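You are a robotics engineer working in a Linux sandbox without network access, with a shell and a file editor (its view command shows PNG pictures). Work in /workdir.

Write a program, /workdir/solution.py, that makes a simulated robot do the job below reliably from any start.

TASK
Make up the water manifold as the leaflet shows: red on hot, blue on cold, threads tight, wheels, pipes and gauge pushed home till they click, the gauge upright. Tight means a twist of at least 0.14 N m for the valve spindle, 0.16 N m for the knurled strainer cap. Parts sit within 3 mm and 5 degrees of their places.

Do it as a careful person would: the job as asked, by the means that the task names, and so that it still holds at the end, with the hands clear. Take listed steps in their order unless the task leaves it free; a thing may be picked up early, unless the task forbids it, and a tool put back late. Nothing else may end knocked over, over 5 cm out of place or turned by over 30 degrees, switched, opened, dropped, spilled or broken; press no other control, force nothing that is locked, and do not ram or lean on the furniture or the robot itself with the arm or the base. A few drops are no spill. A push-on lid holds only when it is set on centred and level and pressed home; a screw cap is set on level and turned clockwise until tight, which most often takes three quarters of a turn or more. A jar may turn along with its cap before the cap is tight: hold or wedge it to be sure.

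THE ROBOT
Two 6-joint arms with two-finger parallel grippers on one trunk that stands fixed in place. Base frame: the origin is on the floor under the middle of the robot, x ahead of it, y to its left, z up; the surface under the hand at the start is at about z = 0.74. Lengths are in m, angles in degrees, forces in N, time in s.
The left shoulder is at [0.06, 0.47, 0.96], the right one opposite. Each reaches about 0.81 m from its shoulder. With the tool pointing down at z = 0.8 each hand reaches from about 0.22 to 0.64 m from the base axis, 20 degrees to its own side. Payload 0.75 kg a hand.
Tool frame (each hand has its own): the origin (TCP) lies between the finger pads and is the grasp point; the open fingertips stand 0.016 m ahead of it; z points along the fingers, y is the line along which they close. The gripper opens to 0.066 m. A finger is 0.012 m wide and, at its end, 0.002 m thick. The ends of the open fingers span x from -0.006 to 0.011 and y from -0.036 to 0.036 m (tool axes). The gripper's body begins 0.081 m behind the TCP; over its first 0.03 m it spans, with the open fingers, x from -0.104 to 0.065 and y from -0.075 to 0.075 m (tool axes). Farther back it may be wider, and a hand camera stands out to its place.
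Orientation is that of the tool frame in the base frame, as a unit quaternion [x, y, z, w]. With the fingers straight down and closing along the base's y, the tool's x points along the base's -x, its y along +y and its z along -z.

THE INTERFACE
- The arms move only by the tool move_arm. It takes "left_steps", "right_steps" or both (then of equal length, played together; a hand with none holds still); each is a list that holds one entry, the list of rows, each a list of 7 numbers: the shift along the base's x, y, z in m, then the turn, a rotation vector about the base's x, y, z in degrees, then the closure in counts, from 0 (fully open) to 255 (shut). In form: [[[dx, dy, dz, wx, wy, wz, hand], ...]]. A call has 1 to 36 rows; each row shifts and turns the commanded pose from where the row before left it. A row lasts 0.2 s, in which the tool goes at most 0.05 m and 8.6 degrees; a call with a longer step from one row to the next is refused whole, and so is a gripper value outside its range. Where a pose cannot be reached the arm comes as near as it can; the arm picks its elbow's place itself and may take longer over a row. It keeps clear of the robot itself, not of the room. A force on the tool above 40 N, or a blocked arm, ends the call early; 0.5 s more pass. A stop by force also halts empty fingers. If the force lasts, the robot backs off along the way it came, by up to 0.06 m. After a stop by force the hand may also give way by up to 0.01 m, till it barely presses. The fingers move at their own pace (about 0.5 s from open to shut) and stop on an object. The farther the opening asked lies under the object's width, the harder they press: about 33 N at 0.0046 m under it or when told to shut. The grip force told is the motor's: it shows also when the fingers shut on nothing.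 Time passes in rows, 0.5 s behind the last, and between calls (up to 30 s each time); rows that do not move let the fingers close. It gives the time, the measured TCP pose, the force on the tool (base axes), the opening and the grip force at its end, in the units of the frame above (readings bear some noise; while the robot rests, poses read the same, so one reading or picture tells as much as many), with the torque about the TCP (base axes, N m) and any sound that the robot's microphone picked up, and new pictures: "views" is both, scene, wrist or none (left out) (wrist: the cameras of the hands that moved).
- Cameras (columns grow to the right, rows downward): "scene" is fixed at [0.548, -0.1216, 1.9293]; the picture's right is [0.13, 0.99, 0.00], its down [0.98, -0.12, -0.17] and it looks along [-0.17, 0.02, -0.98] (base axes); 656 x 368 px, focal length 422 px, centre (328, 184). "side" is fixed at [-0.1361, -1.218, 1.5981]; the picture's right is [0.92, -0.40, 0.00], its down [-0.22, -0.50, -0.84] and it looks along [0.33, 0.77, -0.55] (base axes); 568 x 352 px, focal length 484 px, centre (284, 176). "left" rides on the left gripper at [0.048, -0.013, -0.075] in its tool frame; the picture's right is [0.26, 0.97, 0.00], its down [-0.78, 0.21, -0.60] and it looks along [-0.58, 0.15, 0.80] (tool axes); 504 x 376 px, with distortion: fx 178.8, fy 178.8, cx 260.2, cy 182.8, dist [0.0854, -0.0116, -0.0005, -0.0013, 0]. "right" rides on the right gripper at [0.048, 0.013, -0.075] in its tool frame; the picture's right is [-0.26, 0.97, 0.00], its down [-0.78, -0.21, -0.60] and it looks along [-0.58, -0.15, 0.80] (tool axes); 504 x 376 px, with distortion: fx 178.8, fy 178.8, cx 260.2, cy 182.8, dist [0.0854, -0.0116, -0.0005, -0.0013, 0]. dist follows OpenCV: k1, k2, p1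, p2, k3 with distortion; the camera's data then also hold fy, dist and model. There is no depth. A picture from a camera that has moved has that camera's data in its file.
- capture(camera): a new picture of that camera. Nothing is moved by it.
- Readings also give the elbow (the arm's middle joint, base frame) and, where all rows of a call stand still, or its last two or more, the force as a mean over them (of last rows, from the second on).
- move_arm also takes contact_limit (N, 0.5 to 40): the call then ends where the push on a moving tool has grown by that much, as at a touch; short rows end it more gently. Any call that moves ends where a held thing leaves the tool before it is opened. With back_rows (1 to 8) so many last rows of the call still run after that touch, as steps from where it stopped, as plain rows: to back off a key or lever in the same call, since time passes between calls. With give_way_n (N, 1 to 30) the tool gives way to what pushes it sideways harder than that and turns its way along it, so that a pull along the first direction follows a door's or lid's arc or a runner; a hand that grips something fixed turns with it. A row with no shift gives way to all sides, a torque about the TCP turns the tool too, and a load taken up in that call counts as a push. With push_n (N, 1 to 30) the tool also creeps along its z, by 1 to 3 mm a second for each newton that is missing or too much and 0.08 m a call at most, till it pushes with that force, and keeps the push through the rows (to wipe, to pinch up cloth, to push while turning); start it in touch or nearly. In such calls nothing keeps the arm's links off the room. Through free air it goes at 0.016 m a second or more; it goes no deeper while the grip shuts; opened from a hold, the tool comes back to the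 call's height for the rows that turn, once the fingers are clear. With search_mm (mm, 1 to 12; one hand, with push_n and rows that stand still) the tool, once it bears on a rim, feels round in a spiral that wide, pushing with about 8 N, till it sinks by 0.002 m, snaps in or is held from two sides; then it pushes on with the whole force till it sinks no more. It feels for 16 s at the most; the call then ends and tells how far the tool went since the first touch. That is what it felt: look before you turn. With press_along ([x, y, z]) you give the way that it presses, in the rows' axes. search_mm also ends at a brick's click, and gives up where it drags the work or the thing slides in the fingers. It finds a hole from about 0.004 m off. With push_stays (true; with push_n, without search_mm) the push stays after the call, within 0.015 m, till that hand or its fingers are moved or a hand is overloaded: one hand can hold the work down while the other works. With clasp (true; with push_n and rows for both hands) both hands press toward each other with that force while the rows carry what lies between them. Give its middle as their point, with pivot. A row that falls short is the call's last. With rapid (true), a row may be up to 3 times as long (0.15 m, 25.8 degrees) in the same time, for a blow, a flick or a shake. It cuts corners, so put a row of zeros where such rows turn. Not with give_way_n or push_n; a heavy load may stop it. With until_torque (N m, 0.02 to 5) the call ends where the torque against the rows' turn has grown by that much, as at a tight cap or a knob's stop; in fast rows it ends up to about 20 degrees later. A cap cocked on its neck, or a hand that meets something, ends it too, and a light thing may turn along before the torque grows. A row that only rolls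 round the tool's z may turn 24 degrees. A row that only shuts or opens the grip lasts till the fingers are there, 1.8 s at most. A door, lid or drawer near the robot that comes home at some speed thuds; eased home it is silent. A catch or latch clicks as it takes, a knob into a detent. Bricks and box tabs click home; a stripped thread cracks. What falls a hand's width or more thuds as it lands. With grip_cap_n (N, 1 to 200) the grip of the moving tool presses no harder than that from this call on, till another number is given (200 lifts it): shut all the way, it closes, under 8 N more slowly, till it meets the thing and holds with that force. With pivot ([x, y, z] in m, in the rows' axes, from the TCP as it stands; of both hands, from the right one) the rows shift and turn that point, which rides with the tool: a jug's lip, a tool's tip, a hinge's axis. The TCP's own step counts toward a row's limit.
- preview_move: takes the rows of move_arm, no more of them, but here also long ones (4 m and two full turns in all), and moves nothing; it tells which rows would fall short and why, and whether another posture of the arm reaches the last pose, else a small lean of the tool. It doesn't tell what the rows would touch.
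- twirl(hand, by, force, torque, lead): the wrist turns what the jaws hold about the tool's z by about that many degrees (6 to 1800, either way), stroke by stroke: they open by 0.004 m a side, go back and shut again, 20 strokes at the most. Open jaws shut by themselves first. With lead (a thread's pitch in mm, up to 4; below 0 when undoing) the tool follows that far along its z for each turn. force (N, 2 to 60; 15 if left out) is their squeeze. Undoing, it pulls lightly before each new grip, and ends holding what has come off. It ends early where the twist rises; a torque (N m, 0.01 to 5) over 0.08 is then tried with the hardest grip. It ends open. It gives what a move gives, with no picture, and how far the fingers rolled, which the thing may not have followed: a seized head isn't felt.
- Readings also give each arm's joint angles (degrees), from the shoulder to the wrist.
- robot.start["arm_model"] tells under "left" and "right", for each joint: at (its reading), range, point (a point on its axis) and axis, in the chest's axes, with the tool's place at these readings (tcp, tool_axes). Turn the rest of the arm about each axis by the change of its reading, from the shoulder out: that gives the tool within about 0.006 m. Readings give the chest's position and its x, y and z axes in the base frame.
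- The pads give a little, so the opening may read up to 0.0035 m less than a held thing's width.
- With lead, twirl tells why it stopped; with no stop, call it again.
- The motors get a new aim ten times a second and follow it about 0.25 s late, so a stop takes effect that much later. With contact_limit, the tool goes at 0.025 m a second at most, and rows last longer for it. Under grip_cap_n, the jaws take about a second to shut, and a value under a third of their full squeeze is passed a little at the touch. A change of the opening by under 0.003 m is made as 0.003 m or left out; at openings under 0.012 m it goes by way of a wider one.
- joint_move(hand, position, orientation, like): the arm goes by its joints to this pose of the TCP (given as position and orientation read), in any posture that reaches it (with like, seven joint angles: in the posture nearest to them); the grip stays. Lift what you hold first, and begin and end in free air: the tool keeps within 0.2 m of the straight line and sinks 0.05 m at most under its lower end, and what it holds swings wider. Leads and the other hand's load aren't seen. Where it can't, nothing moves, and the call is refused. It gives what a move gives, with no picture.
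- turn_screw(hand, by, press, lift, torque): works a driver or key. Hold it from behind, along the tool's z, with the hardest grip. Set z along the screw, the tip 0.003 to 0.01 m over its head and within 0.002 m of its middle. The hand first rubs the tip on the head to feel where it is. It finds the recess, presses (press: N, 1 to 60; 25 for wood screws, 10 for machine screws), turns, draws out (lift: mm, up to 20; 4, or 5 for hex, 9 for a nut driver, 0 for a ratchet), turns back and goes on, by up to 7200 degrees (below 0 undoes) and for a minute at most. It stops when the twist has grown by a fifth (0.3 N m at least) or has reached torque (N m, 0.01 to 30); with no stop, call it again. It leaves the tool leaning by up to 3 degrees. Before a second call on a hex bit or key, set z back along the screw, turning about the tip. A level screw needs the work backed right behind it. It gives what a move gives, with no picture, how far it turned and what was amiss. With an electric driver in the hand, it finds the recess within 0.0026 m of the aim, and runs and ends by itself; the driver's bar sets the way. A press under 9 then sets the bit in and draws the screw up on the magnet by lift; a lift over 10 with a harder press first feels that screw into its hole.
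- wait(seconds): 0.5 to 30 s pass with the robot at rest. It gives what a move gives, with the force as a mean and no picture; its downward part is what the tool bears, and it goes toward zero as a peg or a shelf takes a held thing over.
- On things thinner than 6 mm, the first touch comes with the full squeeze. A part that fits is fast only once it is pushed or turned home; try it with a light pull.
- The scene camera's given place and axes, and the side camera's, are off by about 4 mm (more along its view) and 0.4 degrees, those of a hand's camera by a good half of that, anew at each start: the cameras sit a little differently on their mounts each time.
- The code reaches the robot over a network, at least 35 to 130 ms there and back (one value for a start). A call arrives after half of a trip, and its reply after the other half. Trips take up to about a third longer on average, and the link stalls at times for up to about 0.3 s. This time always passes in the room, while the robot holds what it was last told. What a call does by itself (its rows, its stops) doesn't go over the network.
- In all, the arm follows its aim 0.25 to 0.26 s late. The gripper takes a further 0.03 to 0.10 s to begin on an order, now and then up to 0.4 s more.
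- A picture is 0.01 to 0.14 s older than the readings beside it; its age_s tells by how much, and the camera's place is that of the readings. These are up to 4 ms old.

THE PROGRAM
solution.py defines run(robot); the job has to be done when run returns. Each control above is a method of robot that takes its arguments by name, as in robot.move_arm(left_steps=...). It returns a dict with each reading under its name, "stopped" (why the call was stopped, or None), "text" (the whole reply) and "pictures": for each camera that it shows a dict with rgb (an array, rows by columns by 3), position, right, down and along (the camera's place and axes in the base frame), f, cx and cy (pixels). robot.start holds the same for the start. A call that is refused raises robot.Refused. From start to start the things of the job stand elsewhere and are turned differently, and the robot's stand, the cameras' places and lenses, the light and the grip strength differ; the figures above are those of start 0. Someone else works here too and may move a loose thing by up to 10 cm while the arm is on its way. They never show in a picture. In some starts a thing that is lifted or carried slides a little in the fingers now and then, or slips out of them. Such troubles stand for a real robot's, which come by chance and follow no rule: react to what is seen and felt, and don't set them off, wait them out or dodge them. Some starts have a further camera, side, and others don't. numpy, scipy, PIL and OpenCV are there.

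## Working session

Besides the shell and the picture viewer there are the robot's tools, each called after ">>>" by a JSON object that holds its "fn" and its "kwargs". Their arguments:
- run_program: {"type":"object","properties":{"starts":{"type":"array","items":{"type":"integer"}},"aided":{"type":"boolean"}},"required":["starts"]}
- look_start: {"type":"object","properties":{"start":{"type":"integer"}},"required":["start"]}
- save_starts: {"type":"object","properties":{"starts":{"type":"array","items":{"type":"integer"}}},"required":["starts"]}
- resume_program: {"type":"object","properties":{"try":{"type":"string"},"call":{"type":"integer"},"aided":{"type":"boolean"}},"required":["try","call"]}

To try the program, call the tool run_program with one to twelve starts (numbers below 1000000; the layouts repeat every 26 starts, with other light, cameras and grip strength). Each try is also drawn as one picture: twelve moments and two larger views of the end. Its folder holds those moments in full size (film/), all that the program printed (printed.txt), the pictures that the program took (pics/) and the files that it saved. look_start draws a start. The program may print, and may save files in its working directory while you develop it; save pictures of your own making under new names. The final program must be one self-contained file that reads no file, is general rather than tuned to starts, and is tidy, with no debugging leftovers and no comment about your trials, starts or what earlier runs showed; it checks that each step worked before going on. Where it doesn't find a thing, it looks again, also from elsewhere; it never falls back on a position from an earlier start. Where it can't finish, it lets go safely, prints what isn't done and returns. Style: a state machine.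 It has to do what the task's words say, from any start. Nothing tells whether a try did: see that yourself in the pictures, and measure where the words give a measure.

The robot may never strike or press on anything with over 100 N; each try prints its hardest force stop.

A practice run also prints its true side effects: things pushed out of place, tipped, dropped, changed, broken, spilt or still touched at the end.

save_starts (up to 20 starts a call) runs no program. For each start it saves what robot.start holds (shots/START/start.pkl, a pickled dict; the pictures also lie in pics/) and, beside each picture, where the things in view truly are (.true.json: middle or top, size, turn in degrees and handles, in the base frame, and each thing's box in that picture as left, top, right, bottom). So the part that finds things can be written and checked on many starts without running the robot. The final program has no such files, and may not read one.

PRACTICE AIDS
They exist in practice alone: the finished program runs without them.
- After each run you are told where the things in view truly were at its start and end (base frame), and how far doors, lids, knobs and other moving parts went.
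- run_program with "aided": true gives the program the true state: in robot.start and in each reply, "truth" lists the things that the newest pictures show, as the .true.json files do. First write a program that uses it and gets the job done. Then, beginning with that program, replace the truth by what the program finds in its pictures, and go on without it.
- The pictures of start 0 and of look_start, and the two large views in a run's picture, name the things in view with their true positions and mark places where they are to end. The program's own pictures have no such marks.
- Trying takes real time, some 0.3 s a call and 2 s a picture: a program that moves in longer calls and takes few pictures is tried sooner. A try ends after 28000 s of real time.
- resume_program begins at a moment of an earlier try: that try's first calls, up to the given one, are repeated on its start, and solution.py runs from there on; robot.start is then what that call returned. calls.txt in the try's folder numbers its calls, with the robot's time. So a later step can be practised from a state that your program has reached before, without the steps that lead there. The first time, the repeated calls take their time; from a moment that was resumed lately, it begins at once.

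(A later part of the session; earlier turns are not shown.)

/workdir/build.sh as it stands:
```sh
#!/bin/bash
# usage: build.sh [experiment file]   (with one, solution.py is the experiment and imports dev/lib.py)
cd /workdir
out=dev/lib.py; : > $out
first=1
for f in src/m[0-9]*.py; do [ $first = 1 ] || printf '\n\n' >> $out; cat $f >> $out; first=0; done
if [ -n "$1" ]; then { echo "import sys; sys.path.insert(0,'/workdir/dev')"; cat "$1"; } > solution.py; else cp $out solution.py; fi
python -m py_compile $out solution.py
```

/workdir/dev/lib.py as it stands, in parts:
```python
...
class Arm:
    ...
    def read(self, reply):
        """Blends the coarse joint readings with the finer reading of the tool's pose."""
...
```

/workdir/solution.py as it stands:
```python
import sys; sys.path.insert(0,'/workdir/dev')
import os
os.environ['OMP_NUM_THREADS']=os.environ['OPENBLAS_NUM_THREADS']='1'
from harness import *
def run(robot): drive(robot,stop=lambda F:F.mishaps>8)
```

```bash
cd /workdir && python dev/lg.py 037_start97 | cut -c1-420; echo; python dev/lg.py 037_start45 | cut -c1-420
```

```text
 [0 set_up] [3 calibrate]
 [35 survey].............
 [67 choose] gauge left 9.6 lay [ 63. -196. 23.] tilt0 w49 skew16 lean24 [67 close_in] [70 pick] h.27 [78 lay] laying left 0.7 tip (0,) tilt0 !79 joint_move stopped (left hand): the held thing left the tool; the commanded pose is now the measured one stopped (left hand): the held thing le >>lay: the left arm stopped (left hand): the held thing left the tool; the commanded pose is now the measured one
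 [79 recover]
 [82 survey]...
 [91 choose] gauge none shove left 3.8 [ 21. -21.] to [ 93. -280. 22.] shove right 2.7 [ 14. -51.] to [ 89. -308. 22.] red pipe left 8.7 lay [-178. 80. 12.] tilt90 w20 skew0 lean0 [91 close_in] [96 pick] h.87 [102 lay] laying left 4.4 tip (0,) tilt90 h.87..
 [114 choose] gauge none shove left 3.8 [ 21. -21.] to [ 93. -280. 22.] shove right 2.7 [ 14. -51.] to [ 89. -308. 22.] red pipe right 4.7 direct [-217. -93. 10.] tilt90 w20 skew0 lean35 [114 close_in] [119 pick] h.84 [125 shove] shove right 2.2 [ 14. -51.] to [ 89. -308. 22.] refused h.86 refused refused refused [140 shove] shove right 2.0 [ -0. -53.] to [ 89. -350. 22.] h.82 [152 shove] [152 lay] laying right 1.8 t
 [166 choose] spindle left 7.7 lay [-190. -181. 12.] tilt90 w25 skew-0 lean0 [166 close_in] [171 pick] h.76 [177 lay] laying left 4.3 tip (0,) tilt90 !178 joint_move stopped (left hand): the held thing left the tool; the commanded pose is now the measured one stopped (left hand): the held thing l >>lay: the left arm stopped (left hand): the held thing left the tool; the commanded pose is now the measured one
 [178 recover]
 [181 survey]...
 [190 choose] spindle left 7.7 direct [-153. -189. 12.] tilt90 w25 skew0 lean25 [190 close_in] [195 pick] h.72 [201 insert] h.74 h.74 h.73[-1.3 0. 2.5] sink6.9(F11/8) h.75[0.1 0.4 -6.7] [217 let_go] [220 screw] left 2.8 (25, 60)------------------ T(26.5/0.21/1.7) T(26.5/0.19/1.8) [325 inspect] seated 0.70 [ 0.3 -0.2 -12.3] OK
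 [329 choose] spindle left 6.1 direct [-162. -238. 12.] tilt90 w25 skew0 lean35 [329 close_in] [333 pick] h.71 [339 insert] h.65 h.65 h.58[-1.3 0.2 3.4] sink6.0(F11/21) h.62[0.2 -0. -5.4] [356 let_go] [359 screw] left 1.9 (15, 120)--------- T(26.2/0.31/5.0) T(26.5/0.36/4.7) [438 inspect] seated 0.64 [ 0.1 0. -12.1] OK
 [442 choose] spindle left 8.7 lay [-217. -262. 12.] tilt91 w25 skew0 lean0 [442 close_in] [446 pick] h.71 [460 lay] laying left 5.0 tip (0,) tilt90 h.75..
 [474 choose] spindle left 4.9 direct [-216. -251. 12.] tilt90 w25 skew0 lean40 [474 close_in] [478 pick] h.71 [484 insert] h.68 h.66 h.64[0.2 0.8 4.2] sink5.1(F11/21) h.53[1.9 0.4 -4.3] [499 let_go] [502 screw] left 0.1 (0, 180)------ T(23.3/0.27/1.1) T(23.3/0.26/1.6) [608 inspect] seated 0.67 [ -0.1 0.2 -12.1] OK
 [612 choose] spindle left 8.0 lay [-114. -162. 12.] tilt90 w25 skew-0 lean0 [612 close_in] [616 pick] h.69 [622 lay] laying left 3.9 tip (0,) tilt90 h.71..
 [634 choose] spindle left 3.8 direct [-215. -253. 12.] tilt90 w25 skew0 lean35 [634 close_in] [638 pick] h.75 [648 insert] refused h.72 h.73 h.72[-1.3 1.2 3.6] sink7.1(F5/14) h.72[0. 0.3 -6.7] [664 let_go] [667 screw] left 0.4 (10, 180)----- T(25.8/0.28/1.1) T(25.2/0.32/4.7) [747 inspect] seated 0.70 [ 0. 0.1 -11.7] OK
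 [751 choose] blue wheel left 0.8 direct [ 13. 128. 12.] tilt0 w36 skew0 lean25 [751 close_in] [755 pick] h.81 [763 insert] h.78 h.81 h.76[-0.9 1.2 0.8] sink-2.3(F11/18) h.86[1.4 -1.1 2. ] h.89[1.4 -1.2 5.3] sink10.1(F2/2) h.75[-1.1 0.6 -9.9] [784 push] snap sink12.3(F14/25) [788 let_go] [791 inspect] seated 0.82 [ -0.1 -0. -12.4] OK
 [794 choose] blue wheel left 0.8 direct [80. 98. 11.] tilt0 w36 skew0 lean15 [794 close_in] [800 pick] h.81 [806 insert] h.70 h.73 h.74[0.5 -0.5 3.8] sink11.1(F2/4) h.74[-0.4 0.4 -11.7] [818 push] snap sink12.9(F17/30) [823 let_go] [826 inspect] seated 0.88 [ 0.1 0.1 -12.5] OK
 [829 choose] red wheel left 0.8 direct [-163. -22. 11.] tilt0 w36 skew0 lean15 [829 close_in] [833 pick] h.75 [839 insert] h.78 h.70 h.67[1. 0.2 4. ] sink10.8(F2/-3) h.71[-0.2 1. -10.6] [851 push] snap sink12.3(F14/24) [855 let_go] [858 inspect] seated 0.83 [ -0.1 0.1 -12.6] OK
 [862 choose] red wheel left 0.8 direct [183. 87. 11.] tilt0 w36 skew0 lean35 [862 close_in] [867 pick] h.86 [873 insert] h.85 h.79 h.81[-0.1 -0.1 5. ] sink10.4(F2/10) h.70[0. 0.6 -10.8] [885 push] snap sink12.3(F8/19) [887 let_go] [890 inspect] seated 0.84 [ 0.1 0.3 -12.6] OK
 [893 choose] strainer right 0.4 direct [ -68. -552. 48.] tilt0 w22 skew0 lean15 [893 close_in] [898 pick] h.82 [908 insert] h.72 h.78 h.79[-0.2 0.2 4. ] sink31.4(F5/2) h.80[-1.7 -1.5 -30.8] [923 let_go] [926 inspect] seated 0.74 [ -0.1 -0.4 -39.3] OK
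 [930 choose] cap right 0.4 direct [-131. -561. 34.] tilt0 w38 skew0 lean20 [930 close_in] [935 pick] h.82 [941 insert] h.84 h.86 h.88[-0.5 -0.4 2.5] sink10.0(F11/17) h.84[-0.1 0.1 -9.9] [955 let_go] [958 screw] right 1.7 (20, 120)--------- T(38.4/0.40/1.9) T(38.2/0.37/1.4) [1042 inspect] seated 0.76 [ -0.3 0.5 -13.5] OK
 [1047 choose] gauge right 21.0 lay [ 97. -348. 22.] tilt180 w49 skew0 lean48 [1047 close_in] [1052 pick] h.76 [1058 lay] laying right 14.6 tip (0,) tilt90 refused h.72.......
 [1090 choose] gauge left 5.7 lay [-197. -208. 24.] tilt90 w49 skew0 lean50 [1090 close_in] [1095 pick] h.76 [1101 lay] laying left 2.1 tip (0,) tilt0 refused refused h.72..
 [1117 choose] dial 46.1/46 gauge right 4.2 direct [-195. -215. 23.] tilt0 w49 skew0 lean45 [1120 close_in] [1124 pick] h.76 [1130 insert] refused h.69 h.67 h.73[-1.7 -0.4 1.8] sink11.7(F2/7) h.69[0.1 0.4 -11.5] [1144 push] snap sink13.0(F14/23) [1148 let_go] [1151 inspect] seated 0.81 [ -0.1 1.3 -13.3] dial -90.3/-90 OK
 [1155 choose] blue pipe left 1.4 direct [-178. 181. 13.] tilt90 w20 skew0 lean0 [1155 close_in] [1160 pick] h.86 [1166 insert] h.81 h.80 h.76[-1.5 0.5 5.3] sink15.9(F2/10) h.75[-0.1 0.5 -15.7] [1180 push] snap sink16.8(F11/1) [1183 let_go] [1186 inspect] seated 0.90 [ 0.2 -0.2 -17. ] OK
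 [1191 choose] blue pipe right 3.9 direct [-134. -332. 10.] tilt90 w20 skew0 lean35 [1191 close_in] [1197 pick] h.83 [1203 insert] h.84 h.82 h.80[-1.9 0.4 6.3] sink17.3(F5/10) h.74[-5. -0.3 -16.6] [1218 push] snap sink18.5(F14/23) [1222 let_go] [1225 inspect] seated 0.89 [ 0.3 0.4 -17.1] OK
 [1229 choose] red pipe left 0.8 direct [-178. 132. 14.] tilt89 w20 skew0 lean1 [1229 close_in] [1234 pick] h.86 [1240 insert] h.74 h.81 h.76[-1.6 0.2 5.7] sink15.7(F2/8) h.75[-0.8 0.1 -16. ] [1254 push] snap sink17.6(F14/22) [1258 let_go] [1261 inspect] seated 0.86 [ 0.3 -0.3 -17.1] OK
 [1264 choose] red pipe left 0.9 direct [-178. 227. 13.] tilt90 w20 skew0 lean0 [1264 close_in] [1268 pick] h.83 [1276 insert] h.84 h.84 h.79[-2.3 -1.1 7.1] sink15.7(F2/9) h.70[-0.6 -0.1 -16.1] [1290 push] snap sink18.2(F17/22) [1295 let_go] [1298 inspect] seated 0.82 [ 0.2 -0.3 -17.1] OK
 [1302 choose] [1302 finish] >>undone [] calls 1303 real 2291 cpu 184

 [0 set_up] [3 calibrate] refused
 [35 survey]..........
 [58 choose] gauge left 9.4 lay [ 63. -196. 22.] tilt0 w49 skew17 lean24 [58 close_in] [62 pick] h.42 [68 lay] laying left 0.6 tip (0,) tilt0 refused refused refused h.41..
 [84 choose] spindle left 4.1 direct [-197. -186. 12.] tilt90 w25 skew0 lean50 [84 close_in] [90 pick] h.70 [96 insert] refused refused refused h.56 h.56 h.49[-0.7 0.8 3.3] sink3.0(F11/21) h.42[-0.1 0. -3.8] sink6.1(F20/27) h.47[-0.3 -1. -5.3] [120 let_go] [123 screw] left 2.8 (25, 60)----------------- T(26.6/0.15/1.5) T(24.8/0.33/1.8) [233 inspect] seated 0.71 [ 0.1 -0.2 -11.8] OK
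 [237 choose] spindle left 8.6 lay [-112. -162. 12.] tilt90 w25 skew-0 lean20 [237 close_in] [241 pick] h.73 [249 lay] laying left 6.0 tip (0,) tilt90 h.79..
 [263 choose] spindle left 5.4 direct [-135. -191. 12.] tilt90 w25 skew0 lean40 [263 close_in] [267 pick] h.76 [275 insert] h.72 h.68 h.70[0.8 -0.8 5. ] sink5.6(F11/20) h.66[0.1 -0.1 -5. ] [291 let_go] [294 screw] left 1.9 (15, 120)-------- T(25.0/0.31/1.6) T(26.6/0.17/2.7) [367 inspect] seated 0.72 [ -0. -0.1 -11.6] OK
 [371 choose] spindle right 8.7 lay [ -86. -264. 12.] tilt90 w25 skew0 lean10 [371 close_in] [376 pick] h.72 [382 lay] laying right 4.8 tip (0,) tilt90 h.75..
 [394 choose] spindle left 3.9 direct [-135. -212. 12.] tilt90 w25 skew0 lean50 [394 close_in] [399 pick] h.67 [409 insert] refused refused h.71 h.74 h.76[-0.4 0.4 4.5] sink4.6(F11/21) h.64[0.2 0.3 -4.2] [426 let_go] [429 screw] left 0.1 (0, 180)------ T(26.2/0.35/4.8) T(24.2/0.35/1.9) [506 inspect] seated 0.76 [ 0.1 -0.2 -11.8] OK
 [511 choose] spindle left 9.3 lay [-217. -261. 12.] tilt90 w25 skew0 lean30 [511 close_in] [516 pick] h.76 [522 lay] laying left 5.0 tip (0,) tilt90 refused h.74..
 [535 choose] spindle left 4.2 direct [-176. -212. 12.] tilt90 w25 skew0 lean45 [535 close_in] [540 pick] h.80 [548 insert] h.69 h.69 h.70[-0.1 0.3 3.6] sink4.4(F11/19) h.73[0.3 0.1 -4.4] [564 let_go] [567 screw] left 0.4 (5, 180)------ T(25.1/0.30/2.4) T(25.3/0.32/2.2) [642 inspect] seated 0.73 [ -0.1 0. -11.9] OK
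 [646 choose] blue wheel left 0.7 direct [ 13. 128. 11.] tilt0 w36 skew0 lean35 [646 close_in] [650 pick] h.88 [658 insert] h.84 h.88 h.89[-0.1 -0.5 5.6] sink10.6(F2/4) h.88[-0.4 0.7 -10.6] [671 push] snap sink12.2(F14/21) [675 let_go] [678 inspect] seated 0.85 [ -0.2 -0. -12.4] OK
 [682 choose] blue wheel left 0.7 direct [81. 98. 11.] tilt0 w36 skew0 lean15 [682 close_in] [688 pick] h.85 [694 insert] h.87 h.84 h.83[0.5 0.3 5.5] sink11.4(F2/11) h.85[0.1 0.3 -11.2] [707 push] snap sink13.3(F17/24) [712 let_go] [715 inspect] seated 0.84 [ -0.2 -0.1 -12.5] OK
 [718 choose] red wheel left 0.7 direct [-163. -22. 12.] tilt0 w36 skew0 lean15 [718 close_in] [723 pick] h.88 [733 insert] h.84 h.79 h.80[-0.5 0.1 4.1] sink10.3(F5/2) h.83[-0.5 0.7 -10. ] [746 push] snap sink12.7(F8/20) [749 let_go] [752 inspect] seated 0.87 [ -0. -0.4 -12.4] OK
 [756 choose] red wheel left 0.8 direct [183. 86. 11.] tilt0 w36 skew0 lean35 [756 close_in] [762 pick] h.88 [770 insert] h.84 h.78 h.85[-0.8 -0.3 3.6] sink10.5(F5/13) h.72[-0.4 1.4 -10.4] [783 push] snap sink10.7(F5/11) [784 let_go] [787 inspect] seated 0.87 [ 0.2 -0.4 -12.5] OK
 [792 choose] strainer right 0.4 direct [ -69. -552. 48.] tilt0 w22 skew0 lean20 [792 close_in] [797 pick] h.77 [803 insert] h.76 h.75 h.73[-0.1 1. 3.6] sink30.3(F2/4) h.80[-0.9 -0.4 -30.4] [819 let_go] [822 inspect] seated 0.77 [ -0. -0.2 -39.1] OK
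 [825 choose] cap right 0.5 direct [-132. -561. 33.] tilt0 w38 skew0 lean15 [825 close_in] [829 pick] h.85 [835 insert] h.81 h.84 h.81[-0.3 -1.7 3.1] sink9.8(F11/16) h.81[-0.1 -0.2 -9.8] [851 let_go] [854 screw] right 1.7 (20, 120)--------- T(39.2/0.31/1.5) T(39.0/0.24/1.1) [930 inspect] seated 0.81 [ -0.1 -0.1 -13.7] OK
 [935 choose] gauge left 5.1 lay [-178. -326. 17.] tilt53 w49 skew0 lean20 [935 close_in] [939 pick] h.50 [947 lay] laying left 2.0 tip (0,) tilt0 h.88..
 [959 choose] dial 104.0/104 gauge right 6.4 direct [-174. -252. 23.] tilt0 w49 skew0 lean35 [961 close_in] [965 pick] >>pick: the fingers did not close on the gauge as they should
 [969 recover]
 [972 survey]..
 [976 choose] gauge left 14.0 lay [-233. -286. 22.] tilt180 w49 skew0 lean45 [976 close_in] [979 pick] h.70 [987 lay] laying left 10.8 tip (0,) tilt90 refused h.79..
 [1001 choose] gauge right 5.8 lay [-176. -252. 24.] tilt90 w49 skew0 lean50 [1001 close_in] [1006 pick] h.85 [1012 lay] laying right 2.3 tip (0,) tilt0 refused refused refused refused h.78..
 [1028 choose] dial 165.0/165 gauge left 6.0 direct [-174. -251. 23.] tilt0 w49 skew0 lean50 [1030 close_in] [1034 pick] h.72 [1040 insert] refused h.75 h.71 h.74[-1.8 0.4 1.9] sink11.5(F5/5) h.67[2.9 0.6 -9.4] [1053 push] snap sink13.1(F14/20) [1058 let_go] [1061 inspect] seated 0.81 [ 0.2 0. -13.8] dial -90.0/-90 OK
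 [1065 choose] blue pipe left 1.2 direct [-178. 82. 13.] tilt90 w20 skew0 lean0 [1065 close_in] [1070 pick] h.84 [1078 insert] h.88 h.88 h.85[-1.3 1. 5.3] sink16.4(F2/13) h.85[-0.9 0.3 -16.4] [1094 push] snap sink17.4(F11/25) [1097 let_go] [1100 inspect] seated 0.89 [ 0. -0.2 -17.1] OK
 [1103 choose] blue pipe left 1.6 direct [-178. 180. 12.] tilt90 w20 skew0 lean0 [1103 close_in] [1107 pick] h.83 [1113 insert] h.88 h.86 h.84[-0.5 -0.1 4.6] sink16.3(F2/10) h.76[-0.1 0.1 -15.8] [1129 push] snap sink17.7(F17/20) [1134 let_go] [1137 inspect] seated 0.89 [ 0. -0.3 -17.4] OK
 [1140 choose] red pipe left 0.8 direct [-178. 131. 13.] tilt89 w20 skew0 lean1 [1140 close_in] [1144 pick] h.87 [1150 insert] h.86 h.86 h.79[-0.8 -0.2 5.7] sink16.0(F2/9) h.72[-0.5 0.2 -15.6] [1165 push] snap sink16.8(F11/18) [1168 let_go] [1171 inspect] seated 0.89 [ 0.1 -0.2 -17.1] OK
 [1174 choose] red pipe left 0.9 direct [-178. 227. 13.] tilt90 w20 skew0 lean0 [1174 close_in] [1178 pick] h.88 [1186 insert] h.86 h.86 h.82[-1.4 0.1 6.2] sink16.2(F2/9) h.77[-0.6 -0.3 -16.3] [1200 push] snap sink17.9(F8/11) [1202 let_go] [1205 inspect] seated 0.86 [ 0.2 -0.3 -17.4] OK
 [1208 choose] [1208 finish] >>undone [] calls 1209 real 2136 cpu 159
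```

View /workdir/runs/037_start97/film.png

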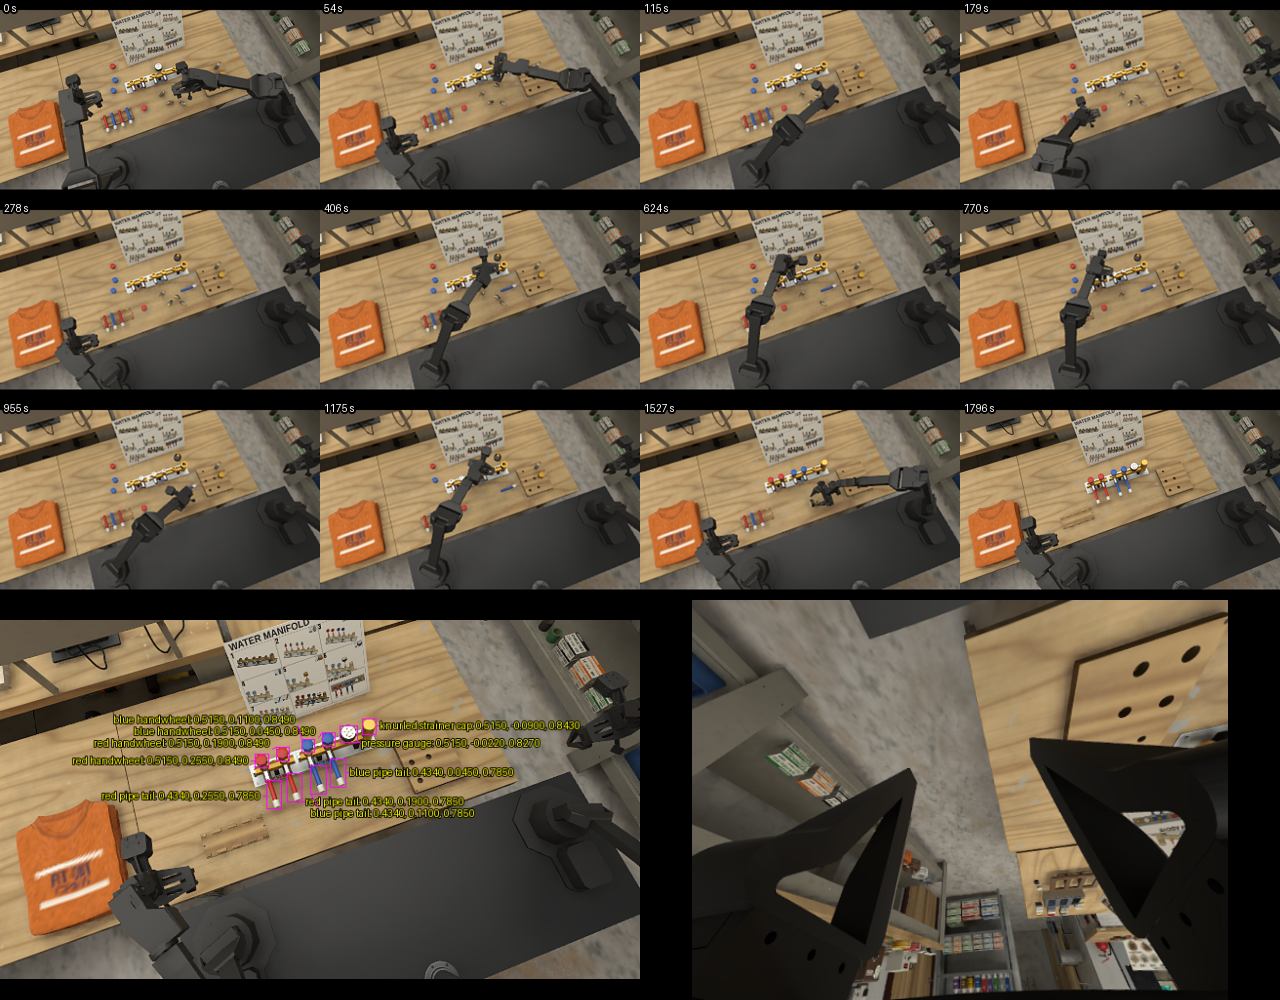

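```bash
cd /workdir && rm -rf /tmp/src_v7 && cp -r src /tmp/src_v7 && ./build.sh && cp solution.py /tmp/solution_v7.py && wc -l solution.py && awk 'length>120{print FILENAME": "FNR}' solution.py; python - <<'EOF'
import ast,re,collections
s=open('/workdir/solution.py').read(); t=ast.parse(s)
names=collections.Counter(re.findall(r'[A-Za-z_]\w*',s))
for n in ast.walk(t):
    if isinstance(n,(ast.FunctionDef,ast.ClassDef)) and names[n.name]<2 and not n.name.startswith('__'): print('unused def',n.name)
    if isinstance(n,ast.Name) and isinstance(n.ctx,ast.Store) and names[n.id]<2: print('unused name',n.id)
    if isinstance(n,ast.Attribute) and isinstance(n.ctx,ast.Store) and names[n.attr]<2: print('unused attr',n.attr)
    if isinstance(n,(ast.Import,ast.ImportFrom)):
        for a in n.names:
            if names[a.asname or a.name]<2: print('unused import',a.name)
print(re.findall(r'.*\b(?:open\(|truth|pickle|imwrite|trial|start \d).*',s))
EOF
head -20 solution.py; grep -n "#" solution.py | head -40
```

```text
2456 solution.py
[]
"""Makes up the water manifold: spindles, wheels, strainer, cap, gauge and pipes, in the leaflet's order."""

from collections import Counter

import cv2
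import numpy as np
from scipy.spatial import ConvexHull
from scipy.spatial.transform import Rotation


# ---------------------------------------------------------------- geometry and kinematics

MM = 0.001
DEG = np.pi / 180
X, Y, Z = np.eye(3)
SIDES = ('left', 'right')
READING_SIGN = {'left': np.array([-1., 1, 1, -1, 1, -1]), 'right': np.ones(6)}
SHOULDER = {'left': np.array([0.06, 0.47, 0.96]), 'right': np.array([0.06, -0.47, 0.96])}
JOINT_MIN = np.radians([-175, -104, 2, -175, -105, -175])
JOINT_MAX = np.radians([175, 70, 178, 175, 126, 175])
11:# ---------------------------------------------------------------- geometry and kinematics
183:# ---------------------------------------------------------------- arm control
359:# ---------------------------------------------------------------- shapes (drawn in mm)
491:# The drop beyond the table's near edge and its right end, seen from their corner; nothing is to be put there.
496:# A part's origin is the middle of the end that goes in first; its z points back out of the hole.
514:# A finger, slice by slice from its tip: z, from x, to x, inner face, outer face.
558:# ---------------------------------------------------------------- cameras and edge fitting
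747:# ---------------------------------------------------------------- calibration
866:# ---------------------------------------------------------------- the parts and the leaflet's steps
1062:# ---------------------------------------------------------------- finding things
1338:# ---------------------------------------------------------------- planning
1827:# ---------------------------------------------------------------- handling
2010:# ---------------------------------------------------------------- the state machine
2046:    # Getting to know the bench
2124:    # Fetching a part
2289:    # Fitting it
2422:    # When a step fails, and at the end
```

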